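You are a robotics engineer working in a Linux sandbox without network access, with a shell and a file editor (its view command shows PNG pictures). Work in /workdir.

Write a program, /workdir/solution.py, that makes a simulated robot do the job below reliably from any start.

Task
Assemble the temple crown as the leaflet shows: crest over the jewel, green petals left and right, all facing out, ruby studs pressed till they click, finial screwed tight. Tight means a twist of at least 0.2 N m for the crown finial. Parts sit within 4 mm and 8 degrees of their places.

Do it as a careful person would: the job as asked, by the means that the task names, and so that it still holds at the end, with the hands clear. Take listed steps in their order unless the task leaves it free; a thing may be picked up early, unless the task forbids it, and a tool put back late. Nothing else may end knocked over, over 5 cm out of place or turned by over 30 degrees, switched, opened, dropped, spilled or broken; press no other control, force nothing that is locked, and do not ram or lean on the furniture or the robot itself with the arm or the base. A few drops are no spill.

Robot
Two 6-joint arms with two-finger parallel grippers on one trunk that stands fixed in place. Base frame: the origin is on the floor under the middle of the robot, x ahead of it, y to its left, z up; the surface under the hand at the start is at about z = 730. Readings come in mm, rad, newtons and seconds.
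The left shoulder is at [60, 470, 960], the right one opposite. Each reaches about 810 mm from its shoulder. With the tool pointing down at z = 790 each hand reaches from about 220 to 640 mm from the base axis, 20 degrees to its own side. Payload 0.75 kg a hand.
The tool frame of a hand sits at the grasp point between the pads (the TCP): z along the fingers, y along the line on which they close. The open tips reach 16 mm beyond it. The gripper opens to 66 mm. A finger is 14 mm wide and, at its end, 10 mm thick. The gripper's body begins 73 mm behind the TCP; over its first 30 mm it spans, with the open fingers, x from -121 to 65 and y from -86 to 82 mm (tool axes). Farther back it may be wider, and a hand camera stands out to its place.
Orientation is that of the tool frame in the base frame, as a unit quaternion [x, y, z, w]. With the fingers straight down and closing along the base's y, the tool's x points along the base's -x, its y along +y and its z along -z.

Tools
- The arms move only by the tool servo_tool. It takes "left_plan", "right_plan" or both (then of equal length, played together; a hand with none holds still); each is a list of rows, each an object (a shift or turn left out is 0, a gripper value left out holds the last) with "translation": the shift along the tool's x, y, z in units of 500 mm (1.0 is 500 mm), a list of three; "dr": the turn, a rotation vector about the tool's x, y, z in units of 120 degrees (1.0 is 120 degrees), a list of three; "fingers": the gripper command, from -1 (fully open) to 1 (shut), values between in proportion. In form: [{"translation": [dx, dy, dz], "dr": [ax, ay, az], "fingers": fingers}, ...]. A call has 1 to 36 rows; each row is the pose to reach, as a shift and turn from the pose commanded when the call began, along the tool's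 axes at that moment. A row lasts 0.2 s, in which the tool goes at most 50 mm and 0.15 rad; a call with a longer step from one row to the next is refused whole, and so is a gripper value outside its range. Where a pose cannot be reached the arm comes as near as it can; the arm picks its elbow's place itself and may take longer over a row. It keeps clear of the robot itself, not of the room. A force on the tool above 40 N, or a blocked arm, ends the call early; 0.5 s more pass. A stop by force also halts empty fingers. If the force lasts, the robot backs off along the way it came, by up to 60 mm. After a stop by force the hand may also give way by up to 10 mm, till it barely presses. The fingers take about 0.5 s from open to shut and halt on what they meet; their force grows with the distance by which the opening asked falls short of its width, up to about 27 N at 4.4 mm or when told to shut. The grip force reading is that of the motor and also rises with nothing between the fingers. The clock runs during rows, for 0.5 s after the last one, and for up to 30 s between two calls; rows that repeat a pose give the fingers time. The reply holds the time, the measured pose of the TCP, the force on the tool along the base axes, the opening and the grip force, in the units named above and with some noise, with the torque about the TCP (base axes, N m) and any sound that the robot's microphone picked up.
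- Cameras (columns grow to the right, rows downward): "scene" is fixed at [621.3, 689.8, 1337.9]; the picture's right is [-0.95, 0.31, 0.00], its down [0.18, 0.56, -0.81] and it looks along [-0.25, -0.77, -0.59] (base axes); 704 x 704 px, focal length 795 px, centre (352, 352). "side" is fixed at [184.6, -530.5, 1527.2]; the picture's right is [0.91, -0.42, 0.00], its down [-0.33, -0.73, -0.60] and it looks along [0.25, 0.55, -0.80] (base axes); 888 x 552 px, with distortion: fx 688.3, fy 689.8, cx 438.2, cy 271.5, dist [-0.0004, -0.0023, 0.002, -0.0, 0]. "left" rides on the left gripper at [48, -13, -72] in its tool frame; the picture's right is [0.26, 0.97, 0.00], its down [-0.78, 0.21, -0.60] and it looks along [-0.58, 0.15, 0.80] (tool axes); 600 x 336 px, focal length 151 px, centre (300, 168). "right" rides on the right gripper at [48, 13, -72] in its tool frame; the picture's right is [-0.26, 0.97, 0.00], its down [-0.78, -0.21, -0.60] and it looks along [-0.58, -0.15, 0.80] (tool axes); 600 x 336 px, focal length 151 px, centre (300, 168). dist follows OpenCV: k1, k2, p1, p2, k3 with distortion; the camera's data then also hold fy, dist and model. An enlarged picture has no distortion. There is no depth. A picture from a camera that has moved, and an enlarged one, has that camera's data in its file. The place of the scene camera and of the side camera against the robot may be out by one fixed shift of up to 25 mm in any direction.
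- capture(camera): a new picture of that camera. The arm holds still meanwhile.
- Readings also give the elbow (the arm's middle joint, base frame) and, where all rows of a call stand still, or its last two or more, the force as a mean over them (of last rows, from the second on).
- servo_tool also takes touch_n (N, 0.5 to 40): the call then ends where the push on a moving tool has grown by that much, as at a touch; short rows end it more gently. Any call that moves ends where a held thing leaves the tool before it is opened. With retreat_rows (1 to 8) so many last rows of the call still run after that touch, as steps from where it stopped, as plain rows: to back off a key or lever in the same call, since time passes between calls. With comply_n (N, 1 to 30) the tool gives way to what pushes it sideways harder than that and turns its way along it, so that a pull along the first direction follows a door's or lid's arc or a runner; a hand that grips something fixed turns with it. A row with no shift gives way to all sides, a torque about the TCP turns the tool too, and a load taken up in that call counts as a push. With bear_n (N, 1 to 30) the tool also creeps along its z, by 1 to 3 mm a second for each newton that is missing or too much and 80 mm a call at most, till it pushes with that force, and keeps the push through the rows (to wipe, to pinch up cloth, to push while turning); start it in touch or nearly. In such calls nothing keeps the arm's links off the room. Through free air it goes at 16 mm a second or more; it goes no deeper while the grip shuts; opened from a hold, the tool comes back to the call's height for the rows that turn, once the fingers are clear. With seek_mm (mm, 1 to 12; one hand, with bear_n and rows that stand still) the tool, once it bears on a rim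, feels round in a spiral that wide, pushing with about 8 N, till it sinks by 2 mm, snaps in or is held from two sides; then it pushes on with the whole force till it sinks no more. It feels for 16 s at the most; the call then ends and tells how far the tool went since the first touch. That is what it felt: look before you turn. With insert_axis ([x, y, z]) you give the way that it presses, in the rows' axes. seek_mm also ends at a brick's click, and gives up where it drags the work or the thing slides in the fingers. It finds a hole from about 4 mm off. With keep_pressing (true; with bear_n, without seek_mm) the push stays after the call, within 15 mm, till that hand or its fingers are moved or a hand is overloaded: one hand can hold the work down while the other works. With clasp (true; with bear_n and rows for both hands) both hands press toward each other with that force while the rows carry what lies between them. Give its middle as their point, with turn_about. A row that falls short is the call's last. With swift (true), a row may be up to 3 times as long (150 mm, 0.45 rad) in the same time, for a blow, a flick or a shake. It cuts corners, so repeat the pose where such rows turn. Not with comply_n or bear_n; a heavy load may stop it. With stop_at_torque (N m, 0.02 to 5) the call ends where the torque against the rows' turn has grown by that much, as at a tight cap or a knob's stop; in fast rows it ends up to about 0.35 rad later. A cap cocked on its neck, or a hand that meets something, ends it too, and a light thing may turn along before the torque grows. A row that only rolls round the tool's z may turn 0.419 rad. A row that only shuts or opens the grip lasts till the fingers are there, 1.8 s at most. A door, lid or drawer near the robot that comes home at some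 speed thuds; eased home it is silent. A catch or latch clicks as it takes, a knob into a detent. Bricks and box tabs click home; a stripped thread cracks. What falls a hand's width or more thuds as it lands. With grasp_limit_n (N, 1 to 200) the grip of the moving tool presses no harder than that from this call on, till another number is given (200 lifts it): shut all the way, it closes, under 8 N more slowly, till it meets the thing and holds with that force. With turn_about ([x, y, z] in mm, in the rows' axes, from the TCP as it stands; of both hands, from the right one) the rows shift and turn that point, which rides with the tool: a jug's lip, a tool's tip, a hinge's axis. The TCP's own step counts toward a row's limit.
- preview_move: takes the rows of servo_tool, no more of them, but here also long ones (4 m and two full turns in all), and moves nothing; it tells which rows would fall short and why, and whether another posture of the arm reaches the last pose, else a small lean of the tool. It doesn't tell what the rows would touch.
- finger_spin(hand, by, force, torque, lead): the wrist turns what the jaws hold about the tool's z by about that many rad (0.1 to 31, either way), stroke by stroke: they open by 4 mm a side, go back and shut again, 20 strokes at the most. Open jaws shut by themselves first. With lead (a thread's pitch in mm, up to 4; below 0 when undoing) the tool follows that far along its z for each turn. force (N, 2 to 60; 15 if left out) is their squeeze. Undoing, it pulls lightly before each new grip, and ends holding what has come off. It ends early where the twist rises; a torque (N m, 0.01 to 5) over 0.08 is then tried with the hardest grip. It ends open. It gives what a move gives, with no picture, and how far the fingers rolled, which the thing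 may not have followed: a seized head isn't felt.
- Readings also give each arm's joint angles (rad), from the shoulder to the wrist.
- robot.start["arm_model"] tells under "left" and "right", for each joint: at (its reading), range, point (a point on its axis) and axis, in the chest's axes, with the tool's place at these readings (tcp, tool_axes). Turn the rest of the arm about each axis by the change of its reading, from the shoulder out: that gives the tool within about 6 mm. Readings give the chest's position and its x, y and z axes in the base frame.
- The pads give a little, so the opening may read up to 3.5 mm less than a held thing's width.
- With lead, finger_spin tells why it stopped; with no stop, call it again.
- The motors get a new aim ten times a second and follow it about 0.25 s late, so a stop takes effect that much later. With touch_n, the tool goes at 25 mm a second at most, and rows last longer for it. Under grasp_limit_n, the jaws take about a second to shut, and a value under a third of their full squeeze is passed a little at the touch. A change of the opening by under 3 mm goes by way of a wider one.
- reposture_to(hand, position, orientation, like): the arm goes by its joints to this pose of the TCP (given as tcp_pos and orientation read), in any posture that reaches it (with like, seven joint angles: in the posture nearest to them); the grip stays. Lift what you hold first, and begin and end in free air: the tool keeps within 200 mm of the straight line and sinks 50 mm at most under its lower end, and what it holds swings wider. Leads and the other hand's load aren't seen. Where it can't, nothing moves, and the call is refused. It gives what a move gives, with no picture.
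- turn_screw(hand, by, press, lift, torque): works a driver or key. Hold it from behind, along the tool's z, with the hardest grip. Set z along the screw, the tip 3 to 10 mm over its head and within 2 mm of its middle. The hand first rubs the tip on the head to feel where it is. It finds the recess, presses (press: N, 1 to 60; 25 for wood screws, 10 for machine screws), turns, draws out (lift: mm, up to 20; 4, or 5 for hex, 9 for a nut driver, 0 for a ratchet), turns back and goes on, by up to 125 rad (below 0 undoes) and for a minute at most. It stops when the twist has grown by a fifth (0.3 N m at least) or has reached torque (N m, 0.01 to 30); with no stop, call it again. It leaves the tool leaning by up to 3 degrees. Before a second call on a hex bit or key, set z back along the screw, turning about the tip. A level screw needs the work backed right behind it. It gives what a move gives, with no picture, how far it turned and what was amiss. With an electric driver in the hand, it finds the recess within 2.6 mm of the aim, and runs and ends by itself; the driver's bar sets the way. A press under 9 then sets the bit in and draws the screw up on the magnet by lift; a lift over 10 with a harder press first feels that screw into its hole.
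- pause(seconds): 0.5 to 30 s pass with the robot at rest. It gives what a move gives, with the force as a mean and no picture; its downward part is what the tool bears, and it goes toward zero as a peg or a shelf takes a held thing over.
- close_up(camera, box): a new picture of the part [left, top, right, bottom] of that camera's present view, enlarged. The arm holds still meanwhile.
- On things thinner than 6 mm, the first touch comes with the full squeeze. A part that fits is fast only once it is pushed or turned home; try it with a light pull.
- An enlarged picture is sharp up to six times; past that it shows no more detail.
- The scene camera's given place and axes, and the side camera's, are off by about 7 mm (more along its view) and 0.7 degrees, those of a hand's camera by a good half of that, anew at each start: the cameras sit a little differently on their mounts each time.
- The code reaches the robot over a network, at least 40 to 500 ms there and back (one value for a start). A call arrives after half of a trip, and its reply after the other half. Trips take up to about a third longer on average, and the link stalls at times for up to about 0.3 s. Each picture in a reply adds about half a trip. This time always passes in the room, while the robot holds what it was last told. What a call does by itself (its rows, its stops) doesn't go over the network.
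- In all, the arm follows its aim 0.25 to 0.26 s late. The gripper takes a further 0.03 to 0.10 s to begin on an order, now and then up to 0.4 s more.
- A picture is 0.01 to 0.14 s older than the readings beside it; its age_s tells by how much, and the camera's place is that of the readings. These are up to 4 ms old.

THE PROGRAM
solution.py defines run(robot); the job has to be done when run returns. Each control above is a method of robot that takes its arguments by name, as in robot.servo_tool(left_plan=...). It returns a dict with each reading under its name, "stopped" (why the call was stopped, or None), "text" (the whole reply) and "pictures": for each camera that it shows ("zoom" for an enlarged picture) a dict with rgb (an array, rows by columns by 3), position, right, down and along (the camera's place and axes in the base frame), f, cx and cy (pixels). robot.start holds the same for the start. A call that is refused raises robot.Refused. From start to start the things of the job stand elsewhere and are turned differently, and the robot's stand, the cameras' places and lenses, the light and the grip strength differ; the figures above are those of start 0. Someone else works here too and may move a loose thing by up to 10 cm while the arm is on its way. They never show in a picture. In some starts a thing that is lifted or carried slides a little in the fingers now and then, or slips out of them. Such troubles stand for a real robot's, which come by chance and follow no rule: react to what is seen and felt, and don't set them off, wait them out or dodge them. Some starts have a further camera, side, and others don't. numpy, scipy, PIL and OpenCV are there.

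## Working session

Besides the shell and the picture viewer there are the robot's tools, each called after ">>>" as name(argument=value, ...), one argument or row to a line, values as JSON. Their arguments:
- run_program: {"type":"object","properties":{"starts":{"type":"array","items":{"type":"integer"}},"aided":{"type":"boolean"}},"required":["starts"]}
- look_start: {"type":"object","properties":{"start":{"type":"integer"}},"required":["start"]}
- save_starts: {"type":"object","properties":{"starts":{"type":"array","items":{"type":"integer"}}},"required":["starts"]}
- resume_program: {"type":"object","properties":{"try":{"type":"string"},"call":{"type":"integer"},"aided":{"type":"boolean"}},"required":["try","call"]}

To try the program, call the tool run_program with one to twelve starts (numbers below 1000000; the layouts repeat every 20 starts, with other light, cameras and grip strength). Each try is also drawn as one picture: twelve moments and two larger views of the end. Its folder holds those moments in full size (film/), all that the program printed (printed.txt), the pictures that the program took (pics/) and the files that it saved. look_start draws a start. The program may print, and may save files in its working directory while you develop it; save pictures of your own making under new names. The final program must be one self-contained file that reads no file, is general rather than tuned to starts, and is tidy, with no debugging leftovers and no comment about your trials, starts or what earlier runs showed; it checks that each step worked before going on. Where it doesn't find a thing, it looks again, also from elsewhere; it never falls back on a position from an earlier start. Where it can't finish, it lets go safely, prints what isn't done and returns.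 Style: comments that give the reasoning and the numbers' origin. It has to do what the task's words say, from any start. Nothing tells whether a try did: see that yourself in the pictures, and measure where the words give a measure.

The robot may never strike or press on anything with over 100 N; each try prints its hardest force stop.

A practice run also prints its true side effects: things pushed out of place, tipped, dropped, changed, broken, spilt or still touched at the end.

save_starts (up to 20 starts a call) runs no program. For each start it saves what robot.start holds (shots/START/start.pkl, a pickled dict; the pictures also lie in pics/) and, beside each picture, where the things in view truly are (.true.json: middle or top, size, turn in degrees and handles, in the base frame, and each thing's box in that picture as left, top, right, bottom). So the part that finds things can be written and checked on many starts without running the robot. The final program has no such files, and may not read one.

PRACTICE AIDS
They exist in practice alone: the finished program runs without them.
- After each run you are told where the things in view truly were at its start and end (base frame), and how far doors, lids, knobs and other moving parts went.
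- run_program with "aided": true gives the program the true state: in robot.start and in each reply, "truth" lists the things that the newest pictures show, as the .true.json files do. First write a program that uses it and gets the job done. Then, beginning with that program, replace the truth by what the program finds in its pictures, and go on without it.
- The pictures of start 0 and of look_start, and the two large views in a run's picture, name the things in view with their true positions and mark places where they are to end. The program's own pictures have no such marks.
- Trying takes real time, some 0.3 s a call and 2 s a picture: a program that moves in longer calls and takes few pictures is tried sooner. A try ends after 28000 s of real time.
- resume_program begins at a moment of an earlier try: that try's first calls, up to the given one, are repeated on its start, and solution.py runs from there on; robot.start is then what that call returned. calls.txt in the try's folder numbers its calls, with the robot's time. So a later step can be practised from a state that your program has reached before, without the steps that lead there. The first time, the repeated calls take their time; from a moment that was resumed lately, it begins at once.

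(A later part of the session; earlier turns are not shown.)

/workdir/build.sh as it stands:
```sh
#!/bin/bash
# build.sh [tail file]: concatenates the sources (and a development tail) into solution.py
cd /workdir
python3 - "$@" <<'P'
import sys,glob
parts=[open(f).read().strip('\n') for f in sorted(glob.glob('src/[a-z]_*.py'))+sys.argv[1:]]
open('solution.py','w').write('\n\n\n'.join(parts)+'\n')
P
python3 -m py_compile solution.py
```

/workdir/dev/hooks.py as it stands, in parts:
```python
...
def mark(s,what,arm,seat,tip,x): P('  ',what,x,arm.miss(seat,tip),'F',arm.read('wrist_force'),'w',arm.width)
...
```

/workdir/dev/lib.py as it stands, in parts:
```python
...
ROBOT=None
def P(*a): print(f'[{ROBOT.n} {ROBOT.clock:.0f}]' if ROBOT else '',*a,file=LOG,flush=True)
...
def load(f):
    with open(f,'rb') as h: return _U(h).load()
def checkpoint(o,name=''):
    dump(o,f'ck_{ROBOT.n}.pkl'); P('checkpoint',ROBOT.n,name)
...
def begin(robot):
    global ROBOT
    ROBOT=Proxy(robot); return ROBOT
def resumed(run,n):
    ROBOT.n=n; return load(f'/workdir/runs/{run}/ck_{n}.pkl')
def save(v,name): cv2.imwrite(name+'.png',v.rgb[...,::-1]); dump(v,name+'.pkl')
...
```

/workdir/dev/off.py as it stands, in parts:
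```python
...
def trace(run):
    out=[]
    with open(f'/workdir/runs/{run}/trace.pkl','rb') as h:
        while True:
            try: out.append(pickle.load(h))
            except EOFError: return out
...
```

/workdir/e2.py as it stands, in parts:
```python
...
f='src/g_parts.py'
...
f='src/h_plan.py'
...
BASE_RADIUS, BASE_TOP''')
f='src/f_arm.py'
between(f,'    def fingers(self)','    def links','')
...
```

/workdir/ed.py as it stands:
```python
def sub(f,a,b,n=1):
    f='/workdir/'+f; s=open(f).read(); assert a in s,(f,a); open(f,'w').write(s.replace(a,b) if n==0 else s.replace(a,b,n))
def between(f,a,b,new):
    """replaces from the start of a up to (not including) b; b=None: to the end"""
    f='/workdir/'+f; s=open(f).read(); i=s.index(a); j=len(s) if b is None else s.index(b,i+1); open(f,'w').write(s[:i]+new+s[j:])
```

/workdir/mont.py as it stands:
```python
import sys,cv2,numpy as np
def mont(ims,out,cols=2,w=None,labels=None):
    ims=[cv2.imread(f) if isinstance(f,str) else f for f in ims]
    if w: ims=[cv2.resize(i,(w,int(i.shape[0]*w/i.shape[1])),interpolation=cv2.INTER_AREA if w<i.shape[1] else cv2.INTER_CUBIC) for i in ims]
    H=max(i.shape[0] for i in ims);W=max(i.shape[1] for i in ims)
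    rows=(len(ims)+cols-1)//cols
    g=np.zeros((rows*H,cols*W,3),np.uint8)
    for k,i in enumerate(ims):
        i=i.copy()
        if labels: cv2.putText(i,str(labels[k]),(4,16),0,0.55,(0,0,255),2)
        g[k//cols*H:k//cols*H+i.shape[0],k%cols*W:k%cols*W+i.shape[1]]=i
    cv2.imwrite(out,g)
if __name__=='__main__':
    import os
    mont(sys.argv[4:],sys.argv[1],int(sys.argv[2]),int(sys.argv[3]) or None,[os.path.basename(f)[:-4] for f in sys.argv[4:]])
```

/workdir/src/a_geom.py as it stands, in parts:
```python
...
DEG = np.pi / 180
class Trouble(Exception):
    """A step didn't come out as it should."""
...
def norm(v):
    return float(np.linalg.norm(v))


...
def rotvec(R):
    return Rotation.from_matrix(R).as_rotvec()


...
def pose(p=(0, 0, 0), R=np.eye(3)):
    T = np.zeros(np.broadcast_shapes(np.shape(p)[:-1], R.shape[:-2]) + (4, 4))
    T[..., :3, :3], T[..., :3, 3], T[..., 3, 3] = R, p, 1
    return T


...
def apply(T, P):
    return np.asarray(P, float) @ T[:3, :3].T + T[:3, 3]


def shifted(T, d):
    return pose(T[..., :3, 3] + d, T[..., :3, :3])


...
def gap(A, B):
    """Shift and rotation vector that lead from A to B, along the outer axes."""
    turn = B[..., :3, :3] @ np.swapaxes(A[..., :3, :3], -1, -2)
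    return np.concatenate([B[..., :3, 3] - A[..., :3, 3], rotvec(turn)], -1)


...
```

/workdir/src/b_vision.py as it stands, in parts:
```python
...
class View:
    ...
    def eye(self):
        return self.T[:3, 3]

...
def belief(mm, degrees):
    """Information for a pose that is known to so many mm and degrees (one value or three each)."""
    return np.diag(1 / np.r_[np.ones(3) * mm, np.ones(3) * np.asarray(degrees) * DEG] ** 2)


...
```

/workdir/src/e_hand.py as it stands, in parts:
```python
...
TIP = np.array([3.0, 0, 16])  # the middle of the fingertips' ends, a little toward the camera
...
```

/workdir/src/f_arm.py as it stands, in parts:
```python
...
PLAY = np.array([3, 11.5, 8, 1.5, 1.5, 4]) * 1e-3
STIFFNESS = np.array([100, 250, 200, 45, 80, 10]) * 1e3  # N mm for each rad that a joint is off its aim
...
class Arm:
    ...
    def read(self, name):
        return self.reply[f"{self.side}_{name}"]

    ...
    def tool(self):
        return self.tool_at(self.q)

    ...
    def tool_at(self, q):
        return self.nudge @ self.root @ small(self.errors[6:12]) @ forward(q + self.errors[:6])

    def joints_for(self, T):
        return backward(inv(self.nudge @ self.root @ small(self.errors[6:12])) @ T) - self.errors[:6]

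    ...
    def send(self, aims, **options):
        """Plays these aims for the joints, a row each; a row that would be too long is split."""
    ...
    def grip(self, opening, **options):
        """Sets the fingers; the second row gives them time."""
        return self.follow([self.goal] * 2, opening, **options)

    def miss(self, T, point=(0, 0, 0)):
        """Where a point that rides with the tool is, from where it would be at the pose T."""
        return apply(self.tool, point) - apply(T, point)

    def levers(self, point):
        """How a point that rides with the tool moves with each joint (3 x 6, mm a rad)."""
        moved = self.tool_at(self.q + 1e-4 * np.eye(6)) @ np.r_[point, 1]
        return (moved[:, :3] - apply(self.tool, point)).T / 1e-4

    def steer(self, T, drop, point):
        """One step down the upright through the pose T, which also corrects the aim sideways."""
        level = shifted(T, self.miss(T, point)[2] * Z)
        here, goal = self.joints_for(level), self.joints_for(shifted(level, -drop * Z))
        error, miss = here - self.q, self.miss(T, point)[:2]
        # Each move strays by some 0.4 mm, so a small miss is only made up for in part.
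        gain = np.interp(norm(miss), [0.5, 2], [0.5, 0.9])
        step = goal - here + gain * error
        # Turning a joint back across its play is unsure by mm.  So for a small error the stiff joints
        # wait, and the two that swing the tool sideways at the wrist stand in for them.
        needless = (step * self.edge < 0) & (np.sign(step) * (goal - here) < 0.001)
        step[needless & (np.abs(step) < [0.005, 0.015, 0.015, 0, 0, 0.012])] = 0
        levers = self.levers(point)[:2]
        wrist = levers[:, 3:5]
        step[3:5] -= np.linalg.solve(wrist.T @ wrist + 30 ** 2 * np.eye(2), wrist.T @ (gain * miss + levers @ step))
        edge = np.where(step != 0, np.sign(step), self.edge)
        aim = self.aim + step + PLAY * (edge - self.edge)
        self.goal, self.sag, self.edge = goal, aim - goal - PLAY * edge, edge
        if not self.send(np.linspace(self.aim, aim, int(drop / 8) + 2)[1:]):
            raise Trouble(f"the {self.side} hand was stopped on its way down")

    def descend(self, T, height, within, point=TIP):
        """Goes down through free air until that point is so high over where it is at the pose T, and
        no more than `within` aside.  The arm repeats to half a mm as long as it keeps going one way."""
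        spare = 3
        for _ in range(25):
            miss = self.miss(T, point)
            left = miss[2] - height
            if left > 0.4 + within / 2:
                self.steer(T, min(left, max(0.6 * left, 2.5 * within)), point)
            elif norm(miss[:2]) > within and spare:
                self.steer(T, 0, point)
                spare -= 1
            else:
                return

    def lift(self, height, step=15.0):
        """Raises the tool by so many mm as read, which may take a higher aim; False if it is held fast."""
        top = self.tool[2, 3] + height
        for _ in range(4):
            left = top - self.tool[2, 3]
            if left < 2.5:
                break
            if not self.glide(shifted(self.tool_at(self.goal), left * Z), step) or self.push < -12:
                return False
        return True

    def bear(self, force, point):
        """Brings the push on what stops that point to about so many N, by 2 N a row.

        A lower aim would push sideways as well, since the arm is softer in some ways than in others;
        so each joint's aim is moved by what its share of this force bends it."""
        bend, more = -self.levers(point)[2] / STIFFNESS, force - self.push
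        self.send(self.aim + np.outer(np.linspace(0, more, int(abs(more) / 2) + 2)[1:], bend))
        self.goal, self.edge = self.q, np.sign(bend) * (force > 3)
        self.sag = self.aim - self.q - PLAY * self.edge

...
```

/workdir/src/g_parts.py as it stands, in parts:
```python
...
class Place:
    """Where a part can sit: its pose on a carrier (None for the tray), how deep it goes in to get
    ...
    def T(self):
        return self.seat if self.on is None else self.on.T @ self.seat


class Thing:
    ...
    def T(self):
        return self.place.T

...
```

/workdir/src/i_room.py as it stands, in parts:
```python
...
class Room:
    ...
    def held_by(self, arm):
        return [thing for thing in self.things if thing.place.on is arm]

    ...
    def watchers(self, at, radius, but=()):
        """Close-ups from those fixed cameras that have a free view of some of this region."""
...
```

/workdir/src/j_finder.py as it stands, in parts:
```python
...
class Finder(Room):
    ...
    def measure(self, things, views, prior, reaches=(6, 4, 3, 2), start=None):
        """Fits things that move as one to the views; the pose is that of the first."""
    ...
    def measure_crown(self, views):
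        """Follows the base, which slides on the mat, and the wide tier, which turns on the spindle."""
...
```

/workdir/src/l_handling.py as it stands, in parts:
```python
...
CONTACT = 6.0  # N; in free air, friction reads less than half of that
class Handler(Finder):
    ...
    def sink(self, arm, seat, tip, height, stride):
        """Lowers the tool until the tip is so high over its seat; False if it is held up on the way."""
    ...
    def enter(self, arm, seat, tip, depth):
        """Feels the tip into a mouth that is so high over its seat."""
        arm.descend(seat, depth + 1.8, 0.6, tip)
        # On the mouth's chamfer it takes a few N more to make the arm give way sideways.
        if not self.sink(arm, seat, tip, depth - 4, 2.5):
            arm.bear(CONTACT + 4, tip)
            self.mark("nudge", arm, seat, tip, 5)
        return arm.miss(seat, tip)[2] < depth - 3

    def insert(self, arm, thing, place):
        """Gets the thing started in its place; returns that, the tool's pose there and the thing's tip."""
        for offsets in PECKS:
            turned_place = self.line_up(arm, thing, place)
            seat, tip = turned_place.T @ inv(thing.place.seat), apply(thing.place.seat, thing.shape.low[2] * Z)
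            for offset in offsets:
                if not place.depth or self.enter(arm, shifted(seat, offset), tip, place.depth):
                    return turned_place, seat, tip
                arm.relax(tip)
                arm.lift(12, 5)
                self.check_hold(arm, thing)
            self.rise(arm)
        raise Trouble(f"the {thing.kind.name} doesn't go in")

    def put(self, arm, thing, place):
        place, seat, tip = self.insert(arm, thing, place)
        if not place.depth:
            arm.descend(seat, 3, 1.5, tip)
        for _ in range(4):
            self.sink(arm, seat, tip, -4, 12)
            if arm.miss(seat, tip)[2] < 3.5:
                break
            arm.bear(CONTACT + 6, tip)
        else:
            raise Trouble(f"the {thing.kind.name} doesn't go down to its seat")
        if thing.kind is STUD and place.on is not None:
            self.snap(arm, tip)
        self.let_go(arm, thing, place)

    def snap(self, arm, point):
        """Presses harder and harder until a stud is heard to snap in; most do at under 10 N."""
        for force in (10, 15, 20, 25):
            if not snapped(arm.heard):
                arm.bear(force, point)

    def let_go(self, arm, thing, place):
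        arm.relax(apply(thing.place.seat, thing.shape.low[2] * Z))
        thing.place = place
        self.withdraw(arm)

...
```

View /workdir/v/a.png

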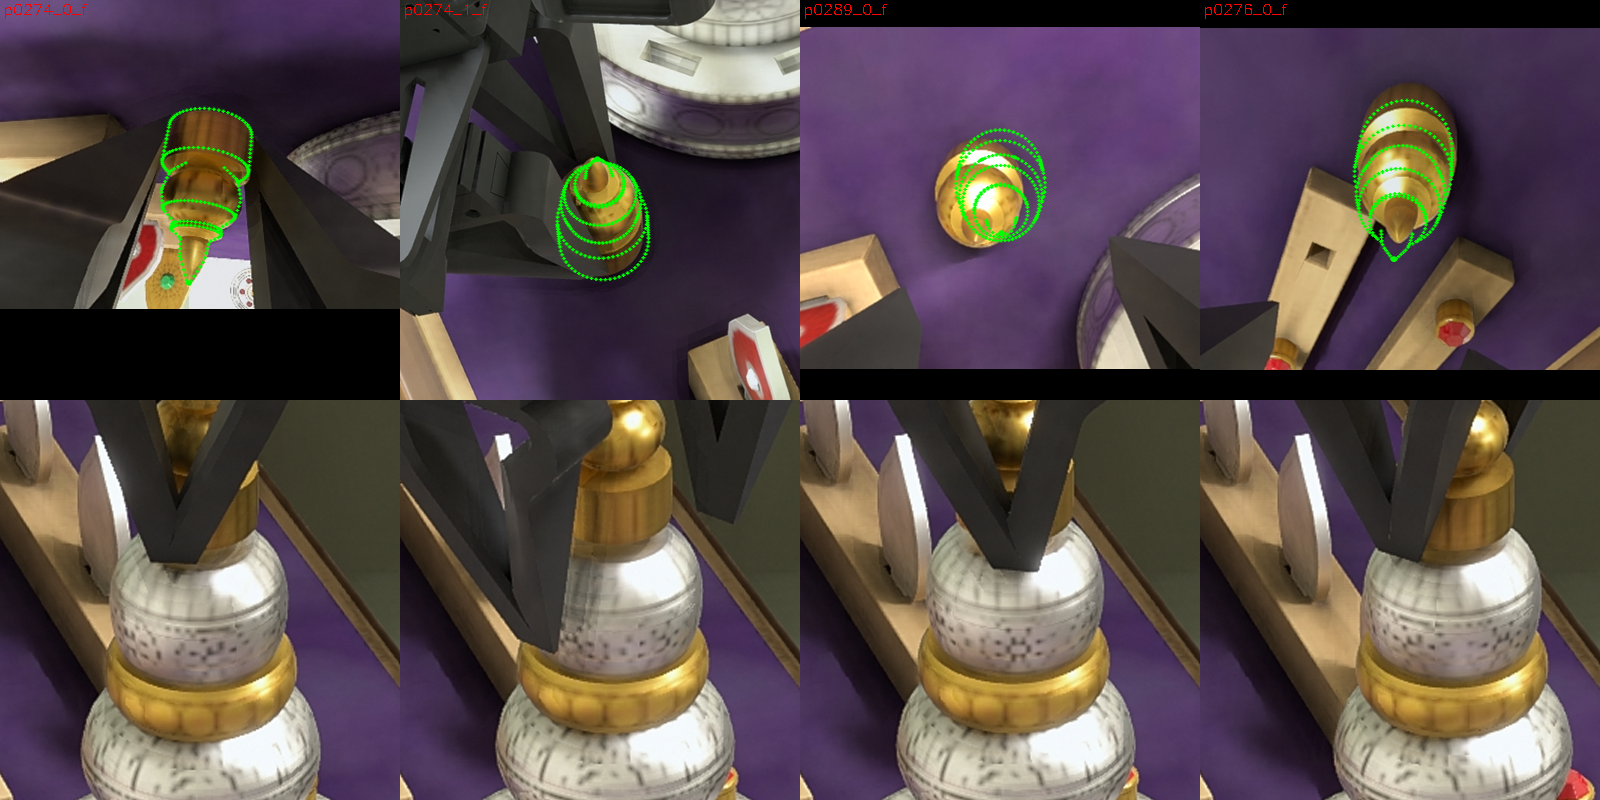

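```bash
cd /workdir; cat > t15.py <<'E'
exec(open('dev/off.py').read())
def show(run,a,b):
    J=load(sorted(glob.glob(f'runs/{run}/ck_*.pkl'),key=lambda f:abs(int(f.split('_')[-1][:-4])-a))[0]); A={x.side:x for x in J.arms}
    I=lambda v:' '.join(f'{x:4.0f}' for x in v*1e3); first=True
    for t in trace(run):
        if a<=t['n']<=b:
            x=A[t['side']]
            if first: print('q',t['q'].round(2).tolist()); first=False
            print(t['n'],t['by'][1][:4],len(t['aims']),'tip',apply(x.tool_at(t['q']),TIP),'da',I(t['aims'][-1]-t['a0']),'dq',I(t['q']-t['q0']),'e',I(t['aims'][-1]-t['q']),'Fz',t['F'][2])
if __name__=='__main__':
    for s in sys.argv[1:]:
        r,a,b=s.split(','); show(r,int(a),int(b)); print()
E
python3 t15.py 016_start0,235,263 016_start19,84,92 016_start1,267,280
```

```text
q [-0.45, 0.8, 1.27, -0.49, 0.67, 0.93]
235 desc 4 tip [188.2 172.9  47.9] da    3   39   31  -26  -57   37 dq    0   45   17  -29  -49   42 e    7   -0   21    2  -16    1 Fz 2.1
236 desc 2 tip [187.6 177.2  35.2] da    3   14   17  -15  -31   12 dq    5   14   21  -17  -32   15 e    5    0   17    4  -15   -2 Fz 2.0
237 desc 1 tip [188.7 177.   28.7] da    0   14    0  -15  -14   10 dq    0   13    1  -12  -18    1 e    5    1   16    1  -11    6 Fz 2.5
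239 desc 2 tip [188.2 175.7  13. ] da    0   34  -26  -22  -16    4 dq    1   35  -10  -27  -15    9 e    5    1   -1    5  -10    3 Fz 1.9
240 desc 1 tip [188.9 175.3   7.8] da    0   13   -2   -8  -10    6 dq    1   13   -6   -9   -5    8 e    4    1    3    6  -15    0 Fz 3.7
241 desc 1 tip [189.  175.2   5.3] da    0    5    0   -3   -4    1 dq   -1    4    1   -2   -8    4 e    5    2    2    5  -11   -2 Fz 2.7
242 desc 1 tip [189.2 175.    3.5] da    0    4    0   -1   -2    0 dq   -0    5   -5    2    1   -3 e    5    0    6    2  -15    1 Fz 3.2
243 desc 1 tip [189.3 175.1   3.5] da    0    1    0    5    4    1 dq    1    0   -0   -5    1    5 e    4    0    7   11  -11   -3 Fz 1.6
244 desc 1 tip [189.3 175.1   3.5] da    0    0    0    2    2    0 dq    0    0   -1    0    1    2 e    4    0    7   13  -10   -5 Fz 2.8
245 desc 1 tip [189.2 175.4   3.4] da    0    0    0    2    2    0 dq    0   -0    0    2    1    5 e    4    1    7   13   -9  -10 Fz 3.2
246 desc 1 tip [189.1 175.6   3.4] da    0    0    0    0    1    0 dq   -1   -0   -1    6    1   -5 e    4    1    8    8   -9   -5 Fz 3.0
247 desc 1 tip [189.1 175.5   3.5] da    0    0    0   -4    1    0 dq   -0   -0   -0    0    0   -1 e    4    1    8    4   -9   -4 Fz 2.5
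248 desc 1 tip [189.1 175.3   3.5] da    0    1    0   -1    1    0 dq    0    0   -0   -3    0    1 e    4    2    8    7   -8   -5 Fz 1.4
249 desc 1 tip [189.5 175.1   3.7] da    0    0    0    3    1    0 dq    0    0   -1   -4   -1    1 e    4    2    9   13   -6   -6 Fz 1.1
250 desc 1 tip [189.5 175.3   3.5] da    0    0    0    2    3    0 dq   -0    1   -2    4    2   -1 e    4    1   11   11   -6   -4 Fz 1.7
251 desc 1 tip [188.9 175.8   3.4] da    0    0    0    1    3    0 dq   -0   -0   -1    7    4   -5 e    4    2   11    5   -7    0 Fz 3.0
252 desc 1 tip [188.9 175.8   3.4] da    0    0    0   -5    1    0 dq    0    0   -1    0    1    2 e    4    1   12   -0   -7   -1 Fz 2.4
253 desc 1 tip [189.1 175.3   3.5] da    0    0    0   -2    1    0 dq    0    0    1   -7   -2    0 e    3    1   11    5   -4   -1 Fz 2.4
254 desc 1 tip [189.1 175.3   3.4] da    0    0    0    4    1    0 dq    0    0   -0   -0   -0    0 e    3    1   11    9   -2   -2 Fz 3.7
255 desc 1 tip [188.7 175.6   3.5] da    0    0    0    1    1    0 dq   -0   -0   -2    7    5   -2 e    4    1   13    3   -6    1 Fz 1.5
256 desc 1 tip [188.7 175.6   3.5] da    0    0    0   -4    0    0 dq    0    0    0    0    0    0 e    4    1   13   -1   -6    1 Fz 3.5
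257 desc 1 tip [188.6 175.8   3.5] da    0    0    0   -1    0    0 dq   -0    0   -2    3    3   -4 e    4    1   15   -5   -9    6 Fz 2.2
258 desc 1 tip [188.5 175.3   3.6] da    0    0    0   -2   -3    3 dq   -0   -0    0   -3   -1   -1 e    4    1   14   -4  -11   10 Fz 2.1
259 desc 1 tip [189.4 175.4   3.4] da    0    0    0    3   -0    3 dq   -0    0    2   -1   -8    7 e    4    1   13    0   -4    7 Fz 2.9
260 desc 1 tip [188.9 175.4   3.6] da    0    0    0    0    5    0 dq    2    1   -3   -4    8   -0 e    3   -0   16    4   -7    7 Fz 2.3
261 desc 1 tip [188.9 175.4   3.6] da    0    0    0    0    1    0 dq    0    0    0    0    0    0 e    3   -0   16    5   -6    7 Fz 2.4
262 desc 1 tip [188.8 175.4   3.6] da    0    0    0    0    1    0 dq   -0   -0    1   -0   -0    0 e    3   -0   15    5   -5    7 Fz 2.2
263 desc 1 tip [188.9 175.5   3.6] da    0    0    0    0    1    0 dq    0    0   -0    0    0    0 e    3   -0   16    5   -5    7 Fz 2.7

q [0.68, 0.81, 1.21, 0.06, 0.74, 0.08]
84 desc 2 tip [131.9 -51.3  49.3] da    2   20   40  -16  -59    6 dq    1   16   33  -18  -64    6 e    6    0   17   -4  -15    2 Fz 1.4
85 desc 1 tip [132.4 -49.   42. ] da    2   16    0    4  -23    1 dq    2   13    4    2  -27    7 e    6    3   13   -2  -11   -4 Fz 2.8
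86 desc 1 tip [132.2 -49.7  36.9] da    0    6    0   -4   -6    0 dq    1    9   -0   -5   -5   -3 e    6   -0   13   -1  -12   -1 Fz 1.0
88 desc 2 tip [132.2 -48.9  28.6] da    0   18    0   -0  -18    0 dq    1   15    3   -2  -19    2 e    5    2   12   -0  -12   -2 Fz 1.6
89 desc 1 tip [132.3 -48.9  24.2] da    0    9    0   -1  -10    0 dq   -0    8   -0    1   -8   -1 e    5    3   12   -2  -13   -1 Fz 2.0
90 desc 1 tip [131.3 -49.6  19.5] da    0    6    0   -1   -7    0 dq    0    7    2   -0   -4    1 e    5    1   10   -3  -15   -1 Fz 1.8
91 desc 1 tip [132.9 -47.5  19.2] da    0    3    0   -2   -9    0 dq    0    3   -2    5  -13   -6 e    5    1   12   -9  -11    5 Fz 1.1
92 desc 1 tip [132.7 -47.9  18.7] da    0    1    0   -5    6    2 dq    0   -0    2   -2   -1   -0 e    4    2   10  -12   -4    8 Fz 1.6

q [-0.99, 0.63, 1.04, -0.05, 1.42, -2.42]
267 desc 1 tip [  3.8  -6.9 178.8] da   12  -43   57   -8  -69   -5 dq    4  -19   52   -7  -67   -6 e    7  -24   12   -6   -6   -1 Fz 0.0
268 desc 1 tip [  3.5  -5.9 175.1] da    2   -1   13   -1  -11    0 dq    1   -3   18   -2  -15   -0 e    8  -21    7   -5   -2   -1 Fz -0.3
269 desc 1 tip [  4.6  -5.  175.3] da    1    0    2    3   -3    0 dq    3   -2    4    0   -3   -0 e    6  -19    5   -2   -1   -1 Fz -0.6
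270 desc 1 tip [  4.1  -5.2 175.4] da    0    0    0   -5   -0    0 dq   -0    1   -2   -2    3    0 e    6  -20    7   -5   -5   -1 Fz 0.0
271 desc 1 tip [  4.1  -5.1 175.5] da    0    0    1   -0   -2    0 dq    0   -0    0   -0    0    0 e    6  -19    8   -5   -7   -1 Fz -0.6
272 desc 1 tip [  4.1  -5.  175.6] da    0    0    1   -0   -2    0 dq    0   -0    0   -0    0    0 e    6  -19    9   -5   -9   -1 Fz 0.2
273 desc 1 tip [  4.2  -4.9 175.8] da    0    0    1   -0   -2    0 dq    1   -2    3   -2   -3   -0 e    5  -17    6   -4   -7   -1 Fz -0.8
274 desc 1 tip [  4.7  -6.  174.8] da    0    0    0   -1   -1    0 dq   -0    2    0    1   -6   -2 e    6  -19    6   -5   -2    1 Fz -0.1
275 desc 1 tip [  4.4  -4.7 173.1] da    0    0    0   -0    5    0 dq    2   -1    8   -3   -3    1 e    4  -18   -2   -3    6   -0 Fz 0.9
276 desc 1 tip [  4.3  -4.6 173. ] da    0    0    0   -2   -4    0 dq   -0   -1    1   -0   -1   -0 e    4  -17   -3   -5    2   -0 Fz -1.2
277 desc 1 tip [  4.   -4.  173.3] da    0    0    0   -2   -2    0 dq    0    1   -2   -1    6    0 e    3  -18   -1   -6   -5   -0 Fz -2.3
278 desc 1 tip [  3.6  -5.4 173.6] da    0    0    0   -2   -4    0 dq    0   -0   -0   -6   -4   -0 e    3  -17   -0   -3   -6   -0 Fz -1.0
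279 glid 1 tip [  4.6  -7.4 173. ] da    0   24    6    0   -7    0 dq    1   -1    5   -3  -16    2 e    3    8    1    0    3   -2 Fz 1.9
280 glid 1 tip [  4.8  -7.6 172.7] da    0    1    6    0   -7    0 dq    0    1   -1   -0   -0    0 e    3    8    8    0   -4   -2 Fz 7.3
```

```bash
cd /workdir
cat > e3.py <<'E'
from ed import *
f='src/f_arm.py'
between(f,'    def levers(self','    def descend(','''    def levers(self, point):
        """How a point that rides with the tool shifts (mm) and turns with each joint (6 x 6, for a rad)."""
        return gap(self.tool @ pose(point), self.tool_at(self.q + 1e-4 * np.eye(6)) @ pose(point)).T / 1e-4

    def steer(self, T, drop, point):
        """One step down the upright through the pose T, which also corrects the aim sideways."""
        level = shifted(T, self.miss(T, point)[2] * Z)
        here, goal = self.joints_for(level), self.joints_for(shifted(level, -drop * Z))
        # Each move strays by some 0.4 mm, so a small miss is only made up for in part.
        gain = np.interp(norm(self.miss(T, point)[:2]), [0.5, 2], [0.5, 0.9])
        wanted = step = goal - here + gain * (here - self.q)
        # Turning a joint back across its play is unsure by mm.  So where one of the stiff joints would
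        # have to for a small step, it waits, as long as the others can stand in for it.
        levers = self.levers(point) * np.c_[[1, 1, 1, 20, 20, 20]]  # a degree counts as 0.35 mm
        waiting = np.zeros(6, bool)
        for joint in (1, 2, 0, 5, 1):
            if step[joint] * self.edge[joint] < 0 and abs(step[joint]) < 0.015:
                trial = waiting | (np.arange(6) == joint)
                other = np.linalg.lstsq(levers * ~trial, levers @ wanted, rcond=1e-3)[0] * ~trial
                if norm(levers @ (other - wanted)) < 0.45:
                    waiting, step = trial, other
        edge = np.where(step != 0, np.sign(step), self.edge)
        aim = self.goal + self.sag + step + PLAY * edge
        self.goal, self.sag, self.edge = goal, aim - goal - PLAY * edge, edge
        if not self.send(np.linspace(self.aim, aim, int(drop / 8) + 2)[1:]):
            raise Trouble(f"the {self.side} hand was stopped on its way down")

''')
between(f,'    def bear(self',None,'''    def settle(self):
        """Takes the height at which the tool is held up for its goal."""
        goal = self.tool_at(self.goal)
        self.goal = self.joints_for(shifted(goal, (self.tool[2, 3] - goal[2, 3]) * Z))

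    def bear(self, force, point):
        """Bears down on what stops that point, with about so many N beyond the friction, by 2 N a row.

        A lower goal would push sideways as well, since the arm is softer in some ways than in others;
        so each joint's aim is moved by what its share of this force bends it."""
        self.settle()
        bend = -self.levers(point)[2] / STIFFNESS
        aim = self.goal + self.sag + PLAY * np.sign(bend) + force * bend
        self.edge = np.sign(bend)
        return self.send(np.linspace(self.aim, aim, int(abs(force - self.push) / 2) + 2)[1:])

    def relax(self):
        """Stops pushing, without moving: the aims go to the middle of the joints' play."""
        self.settle()
        self.edge = np.zeros(6)
        self.send([self.goal + self.sag] * 2)

    def roll(self, angle, **options):
        """Turns the last joint to this angle, and keeps the aims of the others."""
        turn = (angle - self.goal[5]) * np.eye(6)[5]
        self.goal = self.goal + turn
        return self.send([self.aim + turn], **options)
''')
f='src/l_handling.py'
sub(f,'arm.relax(tip)','arm.relax()')
sub(f,'arm.relax(apply(thing.place.seat, thing.shape.low[2] * Z))','arm.relax()')
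sub(f,'arm.bear(CONTACT + 4, tip)','arm.bear(6, tip)')
between(f,'''        for _ in range(4):
            self.sink(arm, seat, tip, -4, 12)''','''        else:
            raise Trouble(f"the {thing.kind.name} doesn't go down''','''        for force in (3, 6, 9, 12):
            self.sink(arm, seat, tip, 1, 12)
            arm.bear(force, tip)
            self.mark("press", arm, seat, tip, force)
            if arm.miss(seat, tip)[2] < 3.5 and arm.push > CONTACT - 1.5:
                break
''')
sub(f,'for force in (10, 15, 20, 25):','for force in (7, 12, 17, 22):')
E
python3 e3.py
cat > dev/x9.py <<'E'
@guarded
def run(robot):
    robot=begin(robot); J=resumed('016_start1',280); A=J.arms[0]; t=J.held_by(A)[0]
    pl=Place(J.base,pose(164*Z),7); tip=t.place.seat[:3,3]
    def st(w):
        P(w,'q6 %.2f'%A.q[5],'lead %.0f'%((A.aim-A.q)[5]*1e3),'tip',apply(A.tool,tip)-pl.T[:3,3],'w',A.width,'F',A.read('wrist_force'),'M',A.read('moment'))
    def look():
        vs=J.watchers(pl.T[:3,3]-70*Z,130,[t]); 
        try: J.measure_crown(vs)
        except Trouble as e: P(e)
        vs=J.watchers(pl.T[:3,3]+10*Z,50,[t])
        f=J.measure([t],vs,belief([1,1,4],1),(10,8,5,3,2),start=pl.T@pose(4*Z)); P('  finial z',f.T[2,3],'base',J.base.T[:2,3],rotvec(J.base.T[:3,:3])[2]/DEG)
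        for i,v in enumerate(vs): save(v,f's{ROBOT.n}_{i}')
    st('start'); A.bear(3,tip); st('bear')
    done=False
    for stroke in range(10):
        for a in (-0.8,0.8,2.5):
            ok=A.roll(a,stop_at_torque=0.15); st('roll')
            if not ok: done=True; break
        if done: break
        A.relax(); A.grip(36); st('open'); look()
        A.roll(-2.5); st('back'); A.grip(0); st('shut'); A.bear(2,tip)
    look(); checkpoint(J,'stopped')
    for k in range(12):
        A.roll(A.goal[5]+0.03); st('tighten')
    look(); A.relax(); A.grip(36); look()
E
./build.sh dev/lib.py dev/hooks.py dev/x9.py
```

```text
(no output)
```

>>> resume_program(
  try="016_start1",
  call=280,
  aided=true,
)

```text
start 1: the program ran to its end; ended at 472 s after 11 calls; force stops 0; side effects: none; picture: runs/017_start1/film.png
truly, at the start (base frame, mm): red petal middle [292.0, -126.0, 780.0], turned -90.0 degrees; green petal middle [292.0, -196.0, 780.0], turned -90.0 degrees; red petal middle [292.0, -266.0, 780.0], turned -90.0 degrees; red petal middle [362.0, -126.0, 780.0], turned -90.0 degrees; red petal middle [362.0, -196.0, 780.0], turned -90.0 degrees; green petal middle [362.0, -266.0, 780.0], turned -90.0 degrees; gold crest middle [442.0, -136.0, 791.0], turned -90.0 degrees; halo middle [517.0, -251.0, 828.0], turned -90.0 degrees; wide tier middle [347.0, 150.0, 773.0], turned 173.0 degrees; round tier middle [412.0, 263.0, 761.0], turned 126.0 degrees; beaded ring middle [491.0, 304.0, 751.0], turned -68.0 degrees; small tier middle [429.0, 443.0, 743.0], turned -76.0 degrees; ruby stud middle [472.0, 74.0, 760.0], turned -90.0 degrees; ruby stud middle [472.0, 24.0, 760.0], turned -90.0 degrees; ruby stud middle [472.0,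 -26.0, 760.0], turned -90.0 degrees; ruby stud middle [522.0, 74.0, 760.0], turned -90.0 degrees
truly, at the end (base frame, mm): red petal middle [292.0, -126.0, 780.0], turned -90.0 degrees; green petal middle [292.0, -196.0, 780.0], turned -90.0 degrees; red petal middle [292.0, -266.0, 780.0], turned -90.0 degrees; red petal middle [362.0, -126.0, 780.0], turned -90.0 degrees; red petal middle [362.0, -196.0, 780.0], turned -90.0 degrees; green petal middle [362.0, -266.0, 780.0], turned -90.0 degrees; gold crest middle [442.0, -136.0, 791.0], turned -90.0 degrees; halo middle [517.0, -251.0, 828.0], turned -90.0 degrees; wide tier middle [345.0, 20.0, 809.0], turned 154.0 degrees; round tier middle [345.0, 20.0, 853.0], turned -155.0 degrees; beaded ring middle [345.0, 20.0, 875.0], turned -96.0 degrees; small tier middle [345.0, 20.0, 895.0], turned 142.0 degrees; ruby stud middle [318.0, 1.0, 822.0], turned -22.0 degrees; ruby stud middle [472.0, 24.0, 760.0], turned -90.0 degrees; ruby stud middle [472.0, -26.0, 760.0], turned -90.0 degrees; ruby stud middle [522.0, 74.0, 760.0], turned -90.0 degrees
```

```bash
cd /workdir; cut -c1-220 runs/017_start1/log.txt | head -40
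```

```text
[280 0] start q6 -2.42 lead -2 tip [ 0.7 -2.2  8.1] w 24.3 F [1.2, -1.2, 7.3] M [0.18, 0.03, -0.03]
[281 456] bear q6 -2.42 lead 7 tip [ 0.9 -0.5  6. ] w 24.5 F [-2.7, 2.8, 0.9] M [-0.15, -0.14, 0.05]
[282 460] roll q6 -0.81 lead 15 tip [-0.5 -0.3  5.4] w 24.5 F [2.8, -5.4, 6.8] M [0.36, 0.04, 0.09]
[283 463] roll q6 0.80 lead 4 tip [-0.2 -0.3  4.6] w 24.5 F [-0.6, -0.3, 2.3] M [0.09, 0.14, 0.1]
[284 466] roll q6 2.50 lead 7 tip [-0.5 -0.7  4.2] w 24.6 F [3.4, -6.1, 6.0] M [0.25, 0.07, 0.09]
[286 469]   grip 36 w 35.5 f 0.0 moved [ 0.8 -0.9 -0. ]
[286 469] open q6 2.50 lead 2 tip [ 0.2 -1.7  4.2] w 35.5 F [0.9, -1.5, -0.2] M [0.03, 0.02, -0.05]
[290 469]   fit finial 2 v 51 0.69 [-1.2  1.3  1.4] [ 3.  -0.5 21.9]
[290 469]   finial z 169.44419204728203 base [ 3.9 -3.2] 4.0918286462836635
[290 469] CRASH Traceback (most recent call last):
  File "solution.py", line 1706, in run
    try: f(robot)
         ~^^^^^^^
  File "solution.py", line 1821, in run
    A.roll(-2.5); st('back'); A.grip(0); st('shut'); A.bear(2,tip)
    ~~~~~~^^^^^^
  File "solution.py", line 862, in roll
    return self.send([self.aim + turn], **options)
           ~~~~~~~~~^^^^^^^^^^^^^^^^^^^^^^^^^^^^^^
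  File "solution.py", line 1793, in send
    q0=s.q.copy(); a0=s.aim.copy(); r=_send(s,aims,**o)
                                      ~~~~~^^^^^^^^^^^^
  File "solution.py", line 735, in send
    self.take(self.robot.servo_tool(**{self.side + "_plan": plan}, **options))
              ~~~~~~~~~~~~~~~~~~~~~^^^^^^^^^^^^^^^^^^^^^^^^^^^^^^^^^^^^^^^^^^
  File "solution.py", line 1683, in g
    r=f(**a); s.n+=1; s.last=r
    return self._answer()
           ~~~~~~~~~~~~^^
Refused: row 1 steps farther than a row can; nothing moved
```

```bash
cd /workdir; python3 - <<'E'
from ed import *
sub('src/f_arm.py','return self.send([self.aim + turn], **options)','return self.send(np.linspace(self.aim, self.aim + turn, int(abs(turn[5]) / 0.13) + 2)[1:], **options)')
E
./build.sh dev/lib.py dev/hooks.py dev/x9.py
```

```text
(no output)
```

>>> resume_program(
  try="016_start1",
  call=280,
)

```text
start 1: the program ran to its end; ended at 723 s after 132 calls; force stops 0; side effects: none; picture: runs/018_start1/film.png
truly, at the start (base frame, mm): red petal middle [292.0, -126.0, 780.0], turned -90.0 degrees; green petal middle [292.0, -196.0, 780.0], turned -90.0 degrees; red petal middle [292.0, -266.0, 780.0], turned -90.0 degrees; red petal middle [362.0, -126.0, 780.0], turned -90.0 degrees; red petal middle [362.0, -196.0, 780.0], turned -90.0 degrees; green petal middle [362.0, -266.0, 780.0], turned -90.0 degrees; gold crest middle [442.0, -136.0, 791.0], turned -90.0 degrees; halo middle [517.0, -251.0, 828.0], turned -90.0 degrees; wide tier middle [347.0, 150.0, 773.0], turned 173.0 degrees; round tier middle [412.0, 263.0, 761.0], turned 126.0 degrees; beaded ring middle [491.0, 304.0, 751.0], turned -68.0 degrees; small tier middle [429.0, 443.0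, 743.0], turned -76.0 degrees; ruby stud middle [472.0, 74.0, 760.0], turned -90.0 degrees; ruby stud middle [472.0, 24.0, 760.0], turned -90.0 degrees; ruby stud middle [472.0, -26.0, 760.0], turned -90.0 degrees; ruby stud middle [522.0, 74.0, 760.0], turned -90.0 degrees
truly, at the end (base frame, mm): green petal middle [292.0, -196.0, 780.0], turned -90.0 degrees; red petal middle [292.0, -266.0, 780.0], turned -90.0 degrees; red petal middle [362.0, -126.0, 780.0], turned -90.0 degrees; red petal middle [362.0, -196.0, 780.0], turned -90.0 degrees; green petal middle [362.0, -266.0, 780.0], turned -90.0 degrees; gold crest middle [442.0, -136.0, 791.0], turned -90.0 degrees; halo middle [517.0, -251.0, 828.0], turned -90.0 degrees; wide tier middle [346.0, 24.0, 809.0], turned 100.0 degrees; round tier middle [346.0, 24.0, 853.0], turned 151.0 degrees; beaded ring middle [346.0, 25.0, 875.0], turned -151.0 degrees; small tier middle [346.0, 24.0, 895.0], turned 87.0 degrees; ruby stud middle [315.0, 35.0, 822.0], turned -76.0 degrees; ruby stud middle [472.0, 24.0, 760.0], turned -90.0 degrees; ruby stud middle [472.0, -26.0, 760.0], turned -90.0 degrees; ruby stud middle [522.0, 74.0, 760.0], turned -90.0 degrees; ruby stud middle [522.0, 24.0, 760.0], turned -90.0 degrees
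```

```bash
cd /workdir; grep -vE "grip 3|grip 0|fit finial|back|shut" runs/018_start1/log.txt | cut -c1-150 | sed 's/ w [0-9.]* F/ F/' | tail -62
```

```text
[280 0] start q6 -2.42 lead -2 tip [ 0.7 -2.2  8.1] F [1.2, -1.2, 7.3] M [0.18, 0.03, -0.03]
[281 456] bear q6 -2.42 lead 7 tip [ 1.1 -0.8  5.9] F [-1.6, 0.8, 1.2] M [-0.13, -0.14, 0.05]
[282 460] roll q6 -0.81 lead 15 tip [-0.5  0.9  5.9] F [-1.0, 1.2, 0.8] M [0.23, 0.09, 0.1]
[283 463] roll q6 0.80 lead 9 tip [ 0.2 -0.4  4.8] F [-0.1, -0.9, 5.2] M [0.04, 0.05, 0.11]
[284 467] roll q6 2.49 lead 12 tip [-0.2 -0.4  4.5] F [-1.0, -0.3, 0.0] M [0.0, 0.07, 0.11]
[286 470] open q6 2.50 lead 3 tip [ 0.3 -1.2  4.5] F [-0.4, 0.2, -0.5] M [0.06, 0.04, 0.04]
[290 470]   finial z 169.50187144630485 base [ 3.9 -3.2] 4.0918286462836635
[295 490] roll q6 -0.80 lead 8 tip [-2.   0.1  4.9] F [0.0, -1.1, 5.4] M [0.15, 0.02, 0.09]
[296 494] roll q6 0.80 lead 10 tip [0.6 2.  4.3] F [-2.0, 3.9, 1.7] M [0.03, 0.24, 0.08]
[297 497] roll q6 2.50 lead 10 tip [1.9 0.  4. ] F [0.0, -0.9, 2.0] M [0.2, 0.05, 0.08]
[299 500] open q6 2.50 lead -0 tip [ 2.9 -2.1  4.2] F [3.2, -3.8, 0.0] M [0.07, 0.05, 0.0]
[303 500]   finial z 168.6128843896384 base [ 3.9 -3.2] 4.0918286462836635
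[308 519] roll q6 -0.80 lead 9 tip [-1.2  1.1  4.6] F [-2.9, 3.8, 1.8] M [0.02, 0.04, 0.09]
[309 522] roll q6 0.79 lead 14 tip [0.5 1.7 4. ] F [-2.5, 4.4, -0.3] M [-0.04, 0.14, 0.09]
[310 526] roll q6 2.49 lead 14 tip [1.2 0.1 3.7] F [0.1, -1.0, 1.7] M [0.2, 0.01, 0.08]
[312 529] open q6 2.50 lead 4 tip [ 1.8 -0.8  3.9] F [0.8, -1.8, -0.5] M [0.06, 0.02, 0.06]
[316 529]   finial z 167.74068054890225 base [ 3.9 -3.2] 4.0918286462836635
[321 549] roll q6 -0.80 lead 11 tip [-1.5  1.1  5.1] F [-2.5, 3.7, 3.7] M [0.08, 0.11, 0.06]
[322 553] roll q6 0.79 lead 13 tip [1.4 2.3 4.4] F [0.0, -0.5, 3.7] M [0.07, 0.2, 0.1]
[323 556] roll q6 2.50 lead 10 tip [2.3 0.3 4.3] F [0.0, -2.8, 1.9] M [0.26, 0.06, 0.11]
[325 559] open q6 2.50 lead 5 tip [ 2.7 -1.2  4.6] F [0.0, 0.7, -1.3] M [0.04, 0.02, -0.05]
[329 559]   finial z 166.98804498952407 base [ 3.9 -3.2] 4.0918286462836635
[334 579] roll q6 -0.80 lead 8 tip [-0.8  0.4  5.4] F [-0.6, 0.0, 6.0] M [0.14, 0.1, 0.07]
[335 583] roll q6 0.80 lead 10 tip [0.8 0.9 4.7] F [0.3, 0.6, 3.7] M [0.12, 0.22, 0.1]
[336 586] roll q6 2.50 lead 11 tip [ 1.2 -0.5  4. ] F [2.5, -5.5, 6.8] M [0.28, 0.02, 0.11]
[338 589] open q6 2.50 lead 4 tip [ 2.  -1.6  4.3] F [2.1, -3.1, 0.1] M [0.07, 0.05, 0.03]
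[342 589]   finial z 166.27502108855913 base [ 3.9 -3.2] 4.0918286462836635
[347 609] roll q6 -0.80 lead 11 tip [-1.4  0.9  4.2] F [-1.4, 2.0, 4.2] M [-0.01, 0.0, 0.07]
[348 613] roll q6 0.79 lead 17 tip [1.9 2.6 3.9] F [-0.3, 1.8, 2.8] M [-0.01, 0.14, 0.1]
[349 617] roll q6 2.50 lead 11 tip [ 3.5 -0.7  3.4] F [3.0, -5.0, 6.9] M [0.23, 0.01, 0.07]
[351 619] open q6 2.50 lead 4 tip [ 2.6 -1.1  3.5] F [1.5, -1.4, 0.0] M [-0.01, -0.06, -0.07]
[355 619]   finial z 165.45304976458996 base [ 3.9 -3.2] 4.0918286462836635
[360 640] roll q6 -0.81 lead 15 tip [0.1 0.8 4.5] F [1.7, -3.4, 7.9] M [0.1, 0.12, 0.08]
[361 643] roll q6 0.79 lead 13 tip [1.4 1.8 3.9] F [-2.2, 1.6, 1.1] M [0.01, 0.12, 0.09]
[362 647] roll q6 2.50 lead 11 tip [2.3 0.1 3.7] F [0.0, -0.2, 1.7] M [0.14, 0.02, 0.03]
[364 650] open q6 2.50 lead 5 tip [ 2.8 -1.1  3.7] F [2.1, -2.2, -1.1] M [0.07, 0.03, 0.01]
[368 650]   finial z 164.6282391644875 base [ 3.9 -3.2] 4.0918286462836635
[373 670] roll q6 -0.81 lead 16 tip [-1.7  1.4  5.2] F [-2.1, 2.6, 4.6] M [-0.05, -0.05, 0.07]
[374 675] roll q6 0.79 lead 19 tip [2.4 3.6 4.3] F [-2.8, 4.3, -0.1] M [-0.06, -0.03, 0.29]
[375 680] roll q6 2.49 lead 16 tip [3.3 0.8 3.5] F [2.1, -1.9, 4.0] M [0.16, 0.05, 0.27]
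[377 682] open q6 2.49 lead 8 tip [ 4.1 -0.6  3.8] F [1.4, -2.6, -0.1] M [0.06, 0.0, 0.05]
[381 682]   finial z 168.21195191575052 base [ 3.9 -3.2] 4.0918286462836635
[386 699]    !! servo_tool stopped in row 3 (left hand): the torque grew by the amount asked; the commanded pose is now the measured one ['stopped in 
[386 699] roll q6 -2.36 lead 0 tip [-1.5 -0.9  3.9] F [0.1, 1.5, -0.7] M [-0.05, -0.04, -0.26]
[390 699]   finial z 168.73893319006137 base [ 3.9 -3.2] 4.0918286462836635
[390 699] checkpoint 390 stopped
[391 703] tighten q6 -2.36 lead 30 tip [-1.5 -1.   3.9] F [0.1, -0.6, 1.0] M [0.11, 0.05, 0.27]
[392 704] tighten q6 -2.33 lead 29 tip [-1.5 -1.4  3.9] F [1.7, -2.8, 1.9] M [0.11, 0.09, 0.21]
[393 705] tighten q6 -2.31 lead 32 tip [-1.9 -1.5  3.9] F [3.0, -4.9, 2.8] M [0.12, 0.13, 0.27]
[394 706] tighten q6 -2.27 lead 28 tip [-2.1 -1.   3.9] F [-1.3, 0.4, 0.2] M [-0.11, -0.02, 0.26]
[395 707] tighten q6 -2.24 lead 30 tip [-2.2 -1.   3.9] F [-1.3, 1.6, 0.6] M [-0.02, 0.01, 0.23]
[396 708] tighten q6 -2.21 lead 24 tip [-2.7 -1.2  4. ] F [-2.3, 2.0, 0.1] M [-0.02, 0.03, 0.27]
[397 709] tighten q6 -2.18 lead 28 tip [-2.8 -1.3  4. ] F [-1.5, 0.7, 0.7] M [-0.04, -0.04, 0.27]
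[398 710] tighten q6 -2.15 lead 27 tip [-2.4 -0.2  3.8] F [-2.7, 1.1, 0.1] M [0.07, 0.24, 0.23]
[399 712] tighten q6 -2.12 lead 30 tip [-2.3 -0.3  3.9] F [-2.7, 2.3, 0.8] M [-0.02, -0.02, 0.22]
[400 713] tighten q6 -2.10 lead 31 tip [-2.4 -0.1  3.9] F [-3.4, 4.1, -0.2] M [-0.14, -0.06, 0.21]
[401 714] tighten q6 -2.06 lead 28 tip [-2.1 -0.4  3.9] F [-0.2, -0.2, 0.9] M [0.07, 0.04, 0.24]
[402 715] tighten q6 -2.04 lead 31 tip [-2.2 -0.5  3.9] F [-0.6, -0.5, 0.3] M [0.1, 0.05, 0.29]
[406 715]   finial z 167.75479538610617 base [ 3.9 -3.2] 4.0918286462836635
[412 720]   finial z 167.89957384770972 base [ 3.9 -3.2] 4.0918286462836635
```

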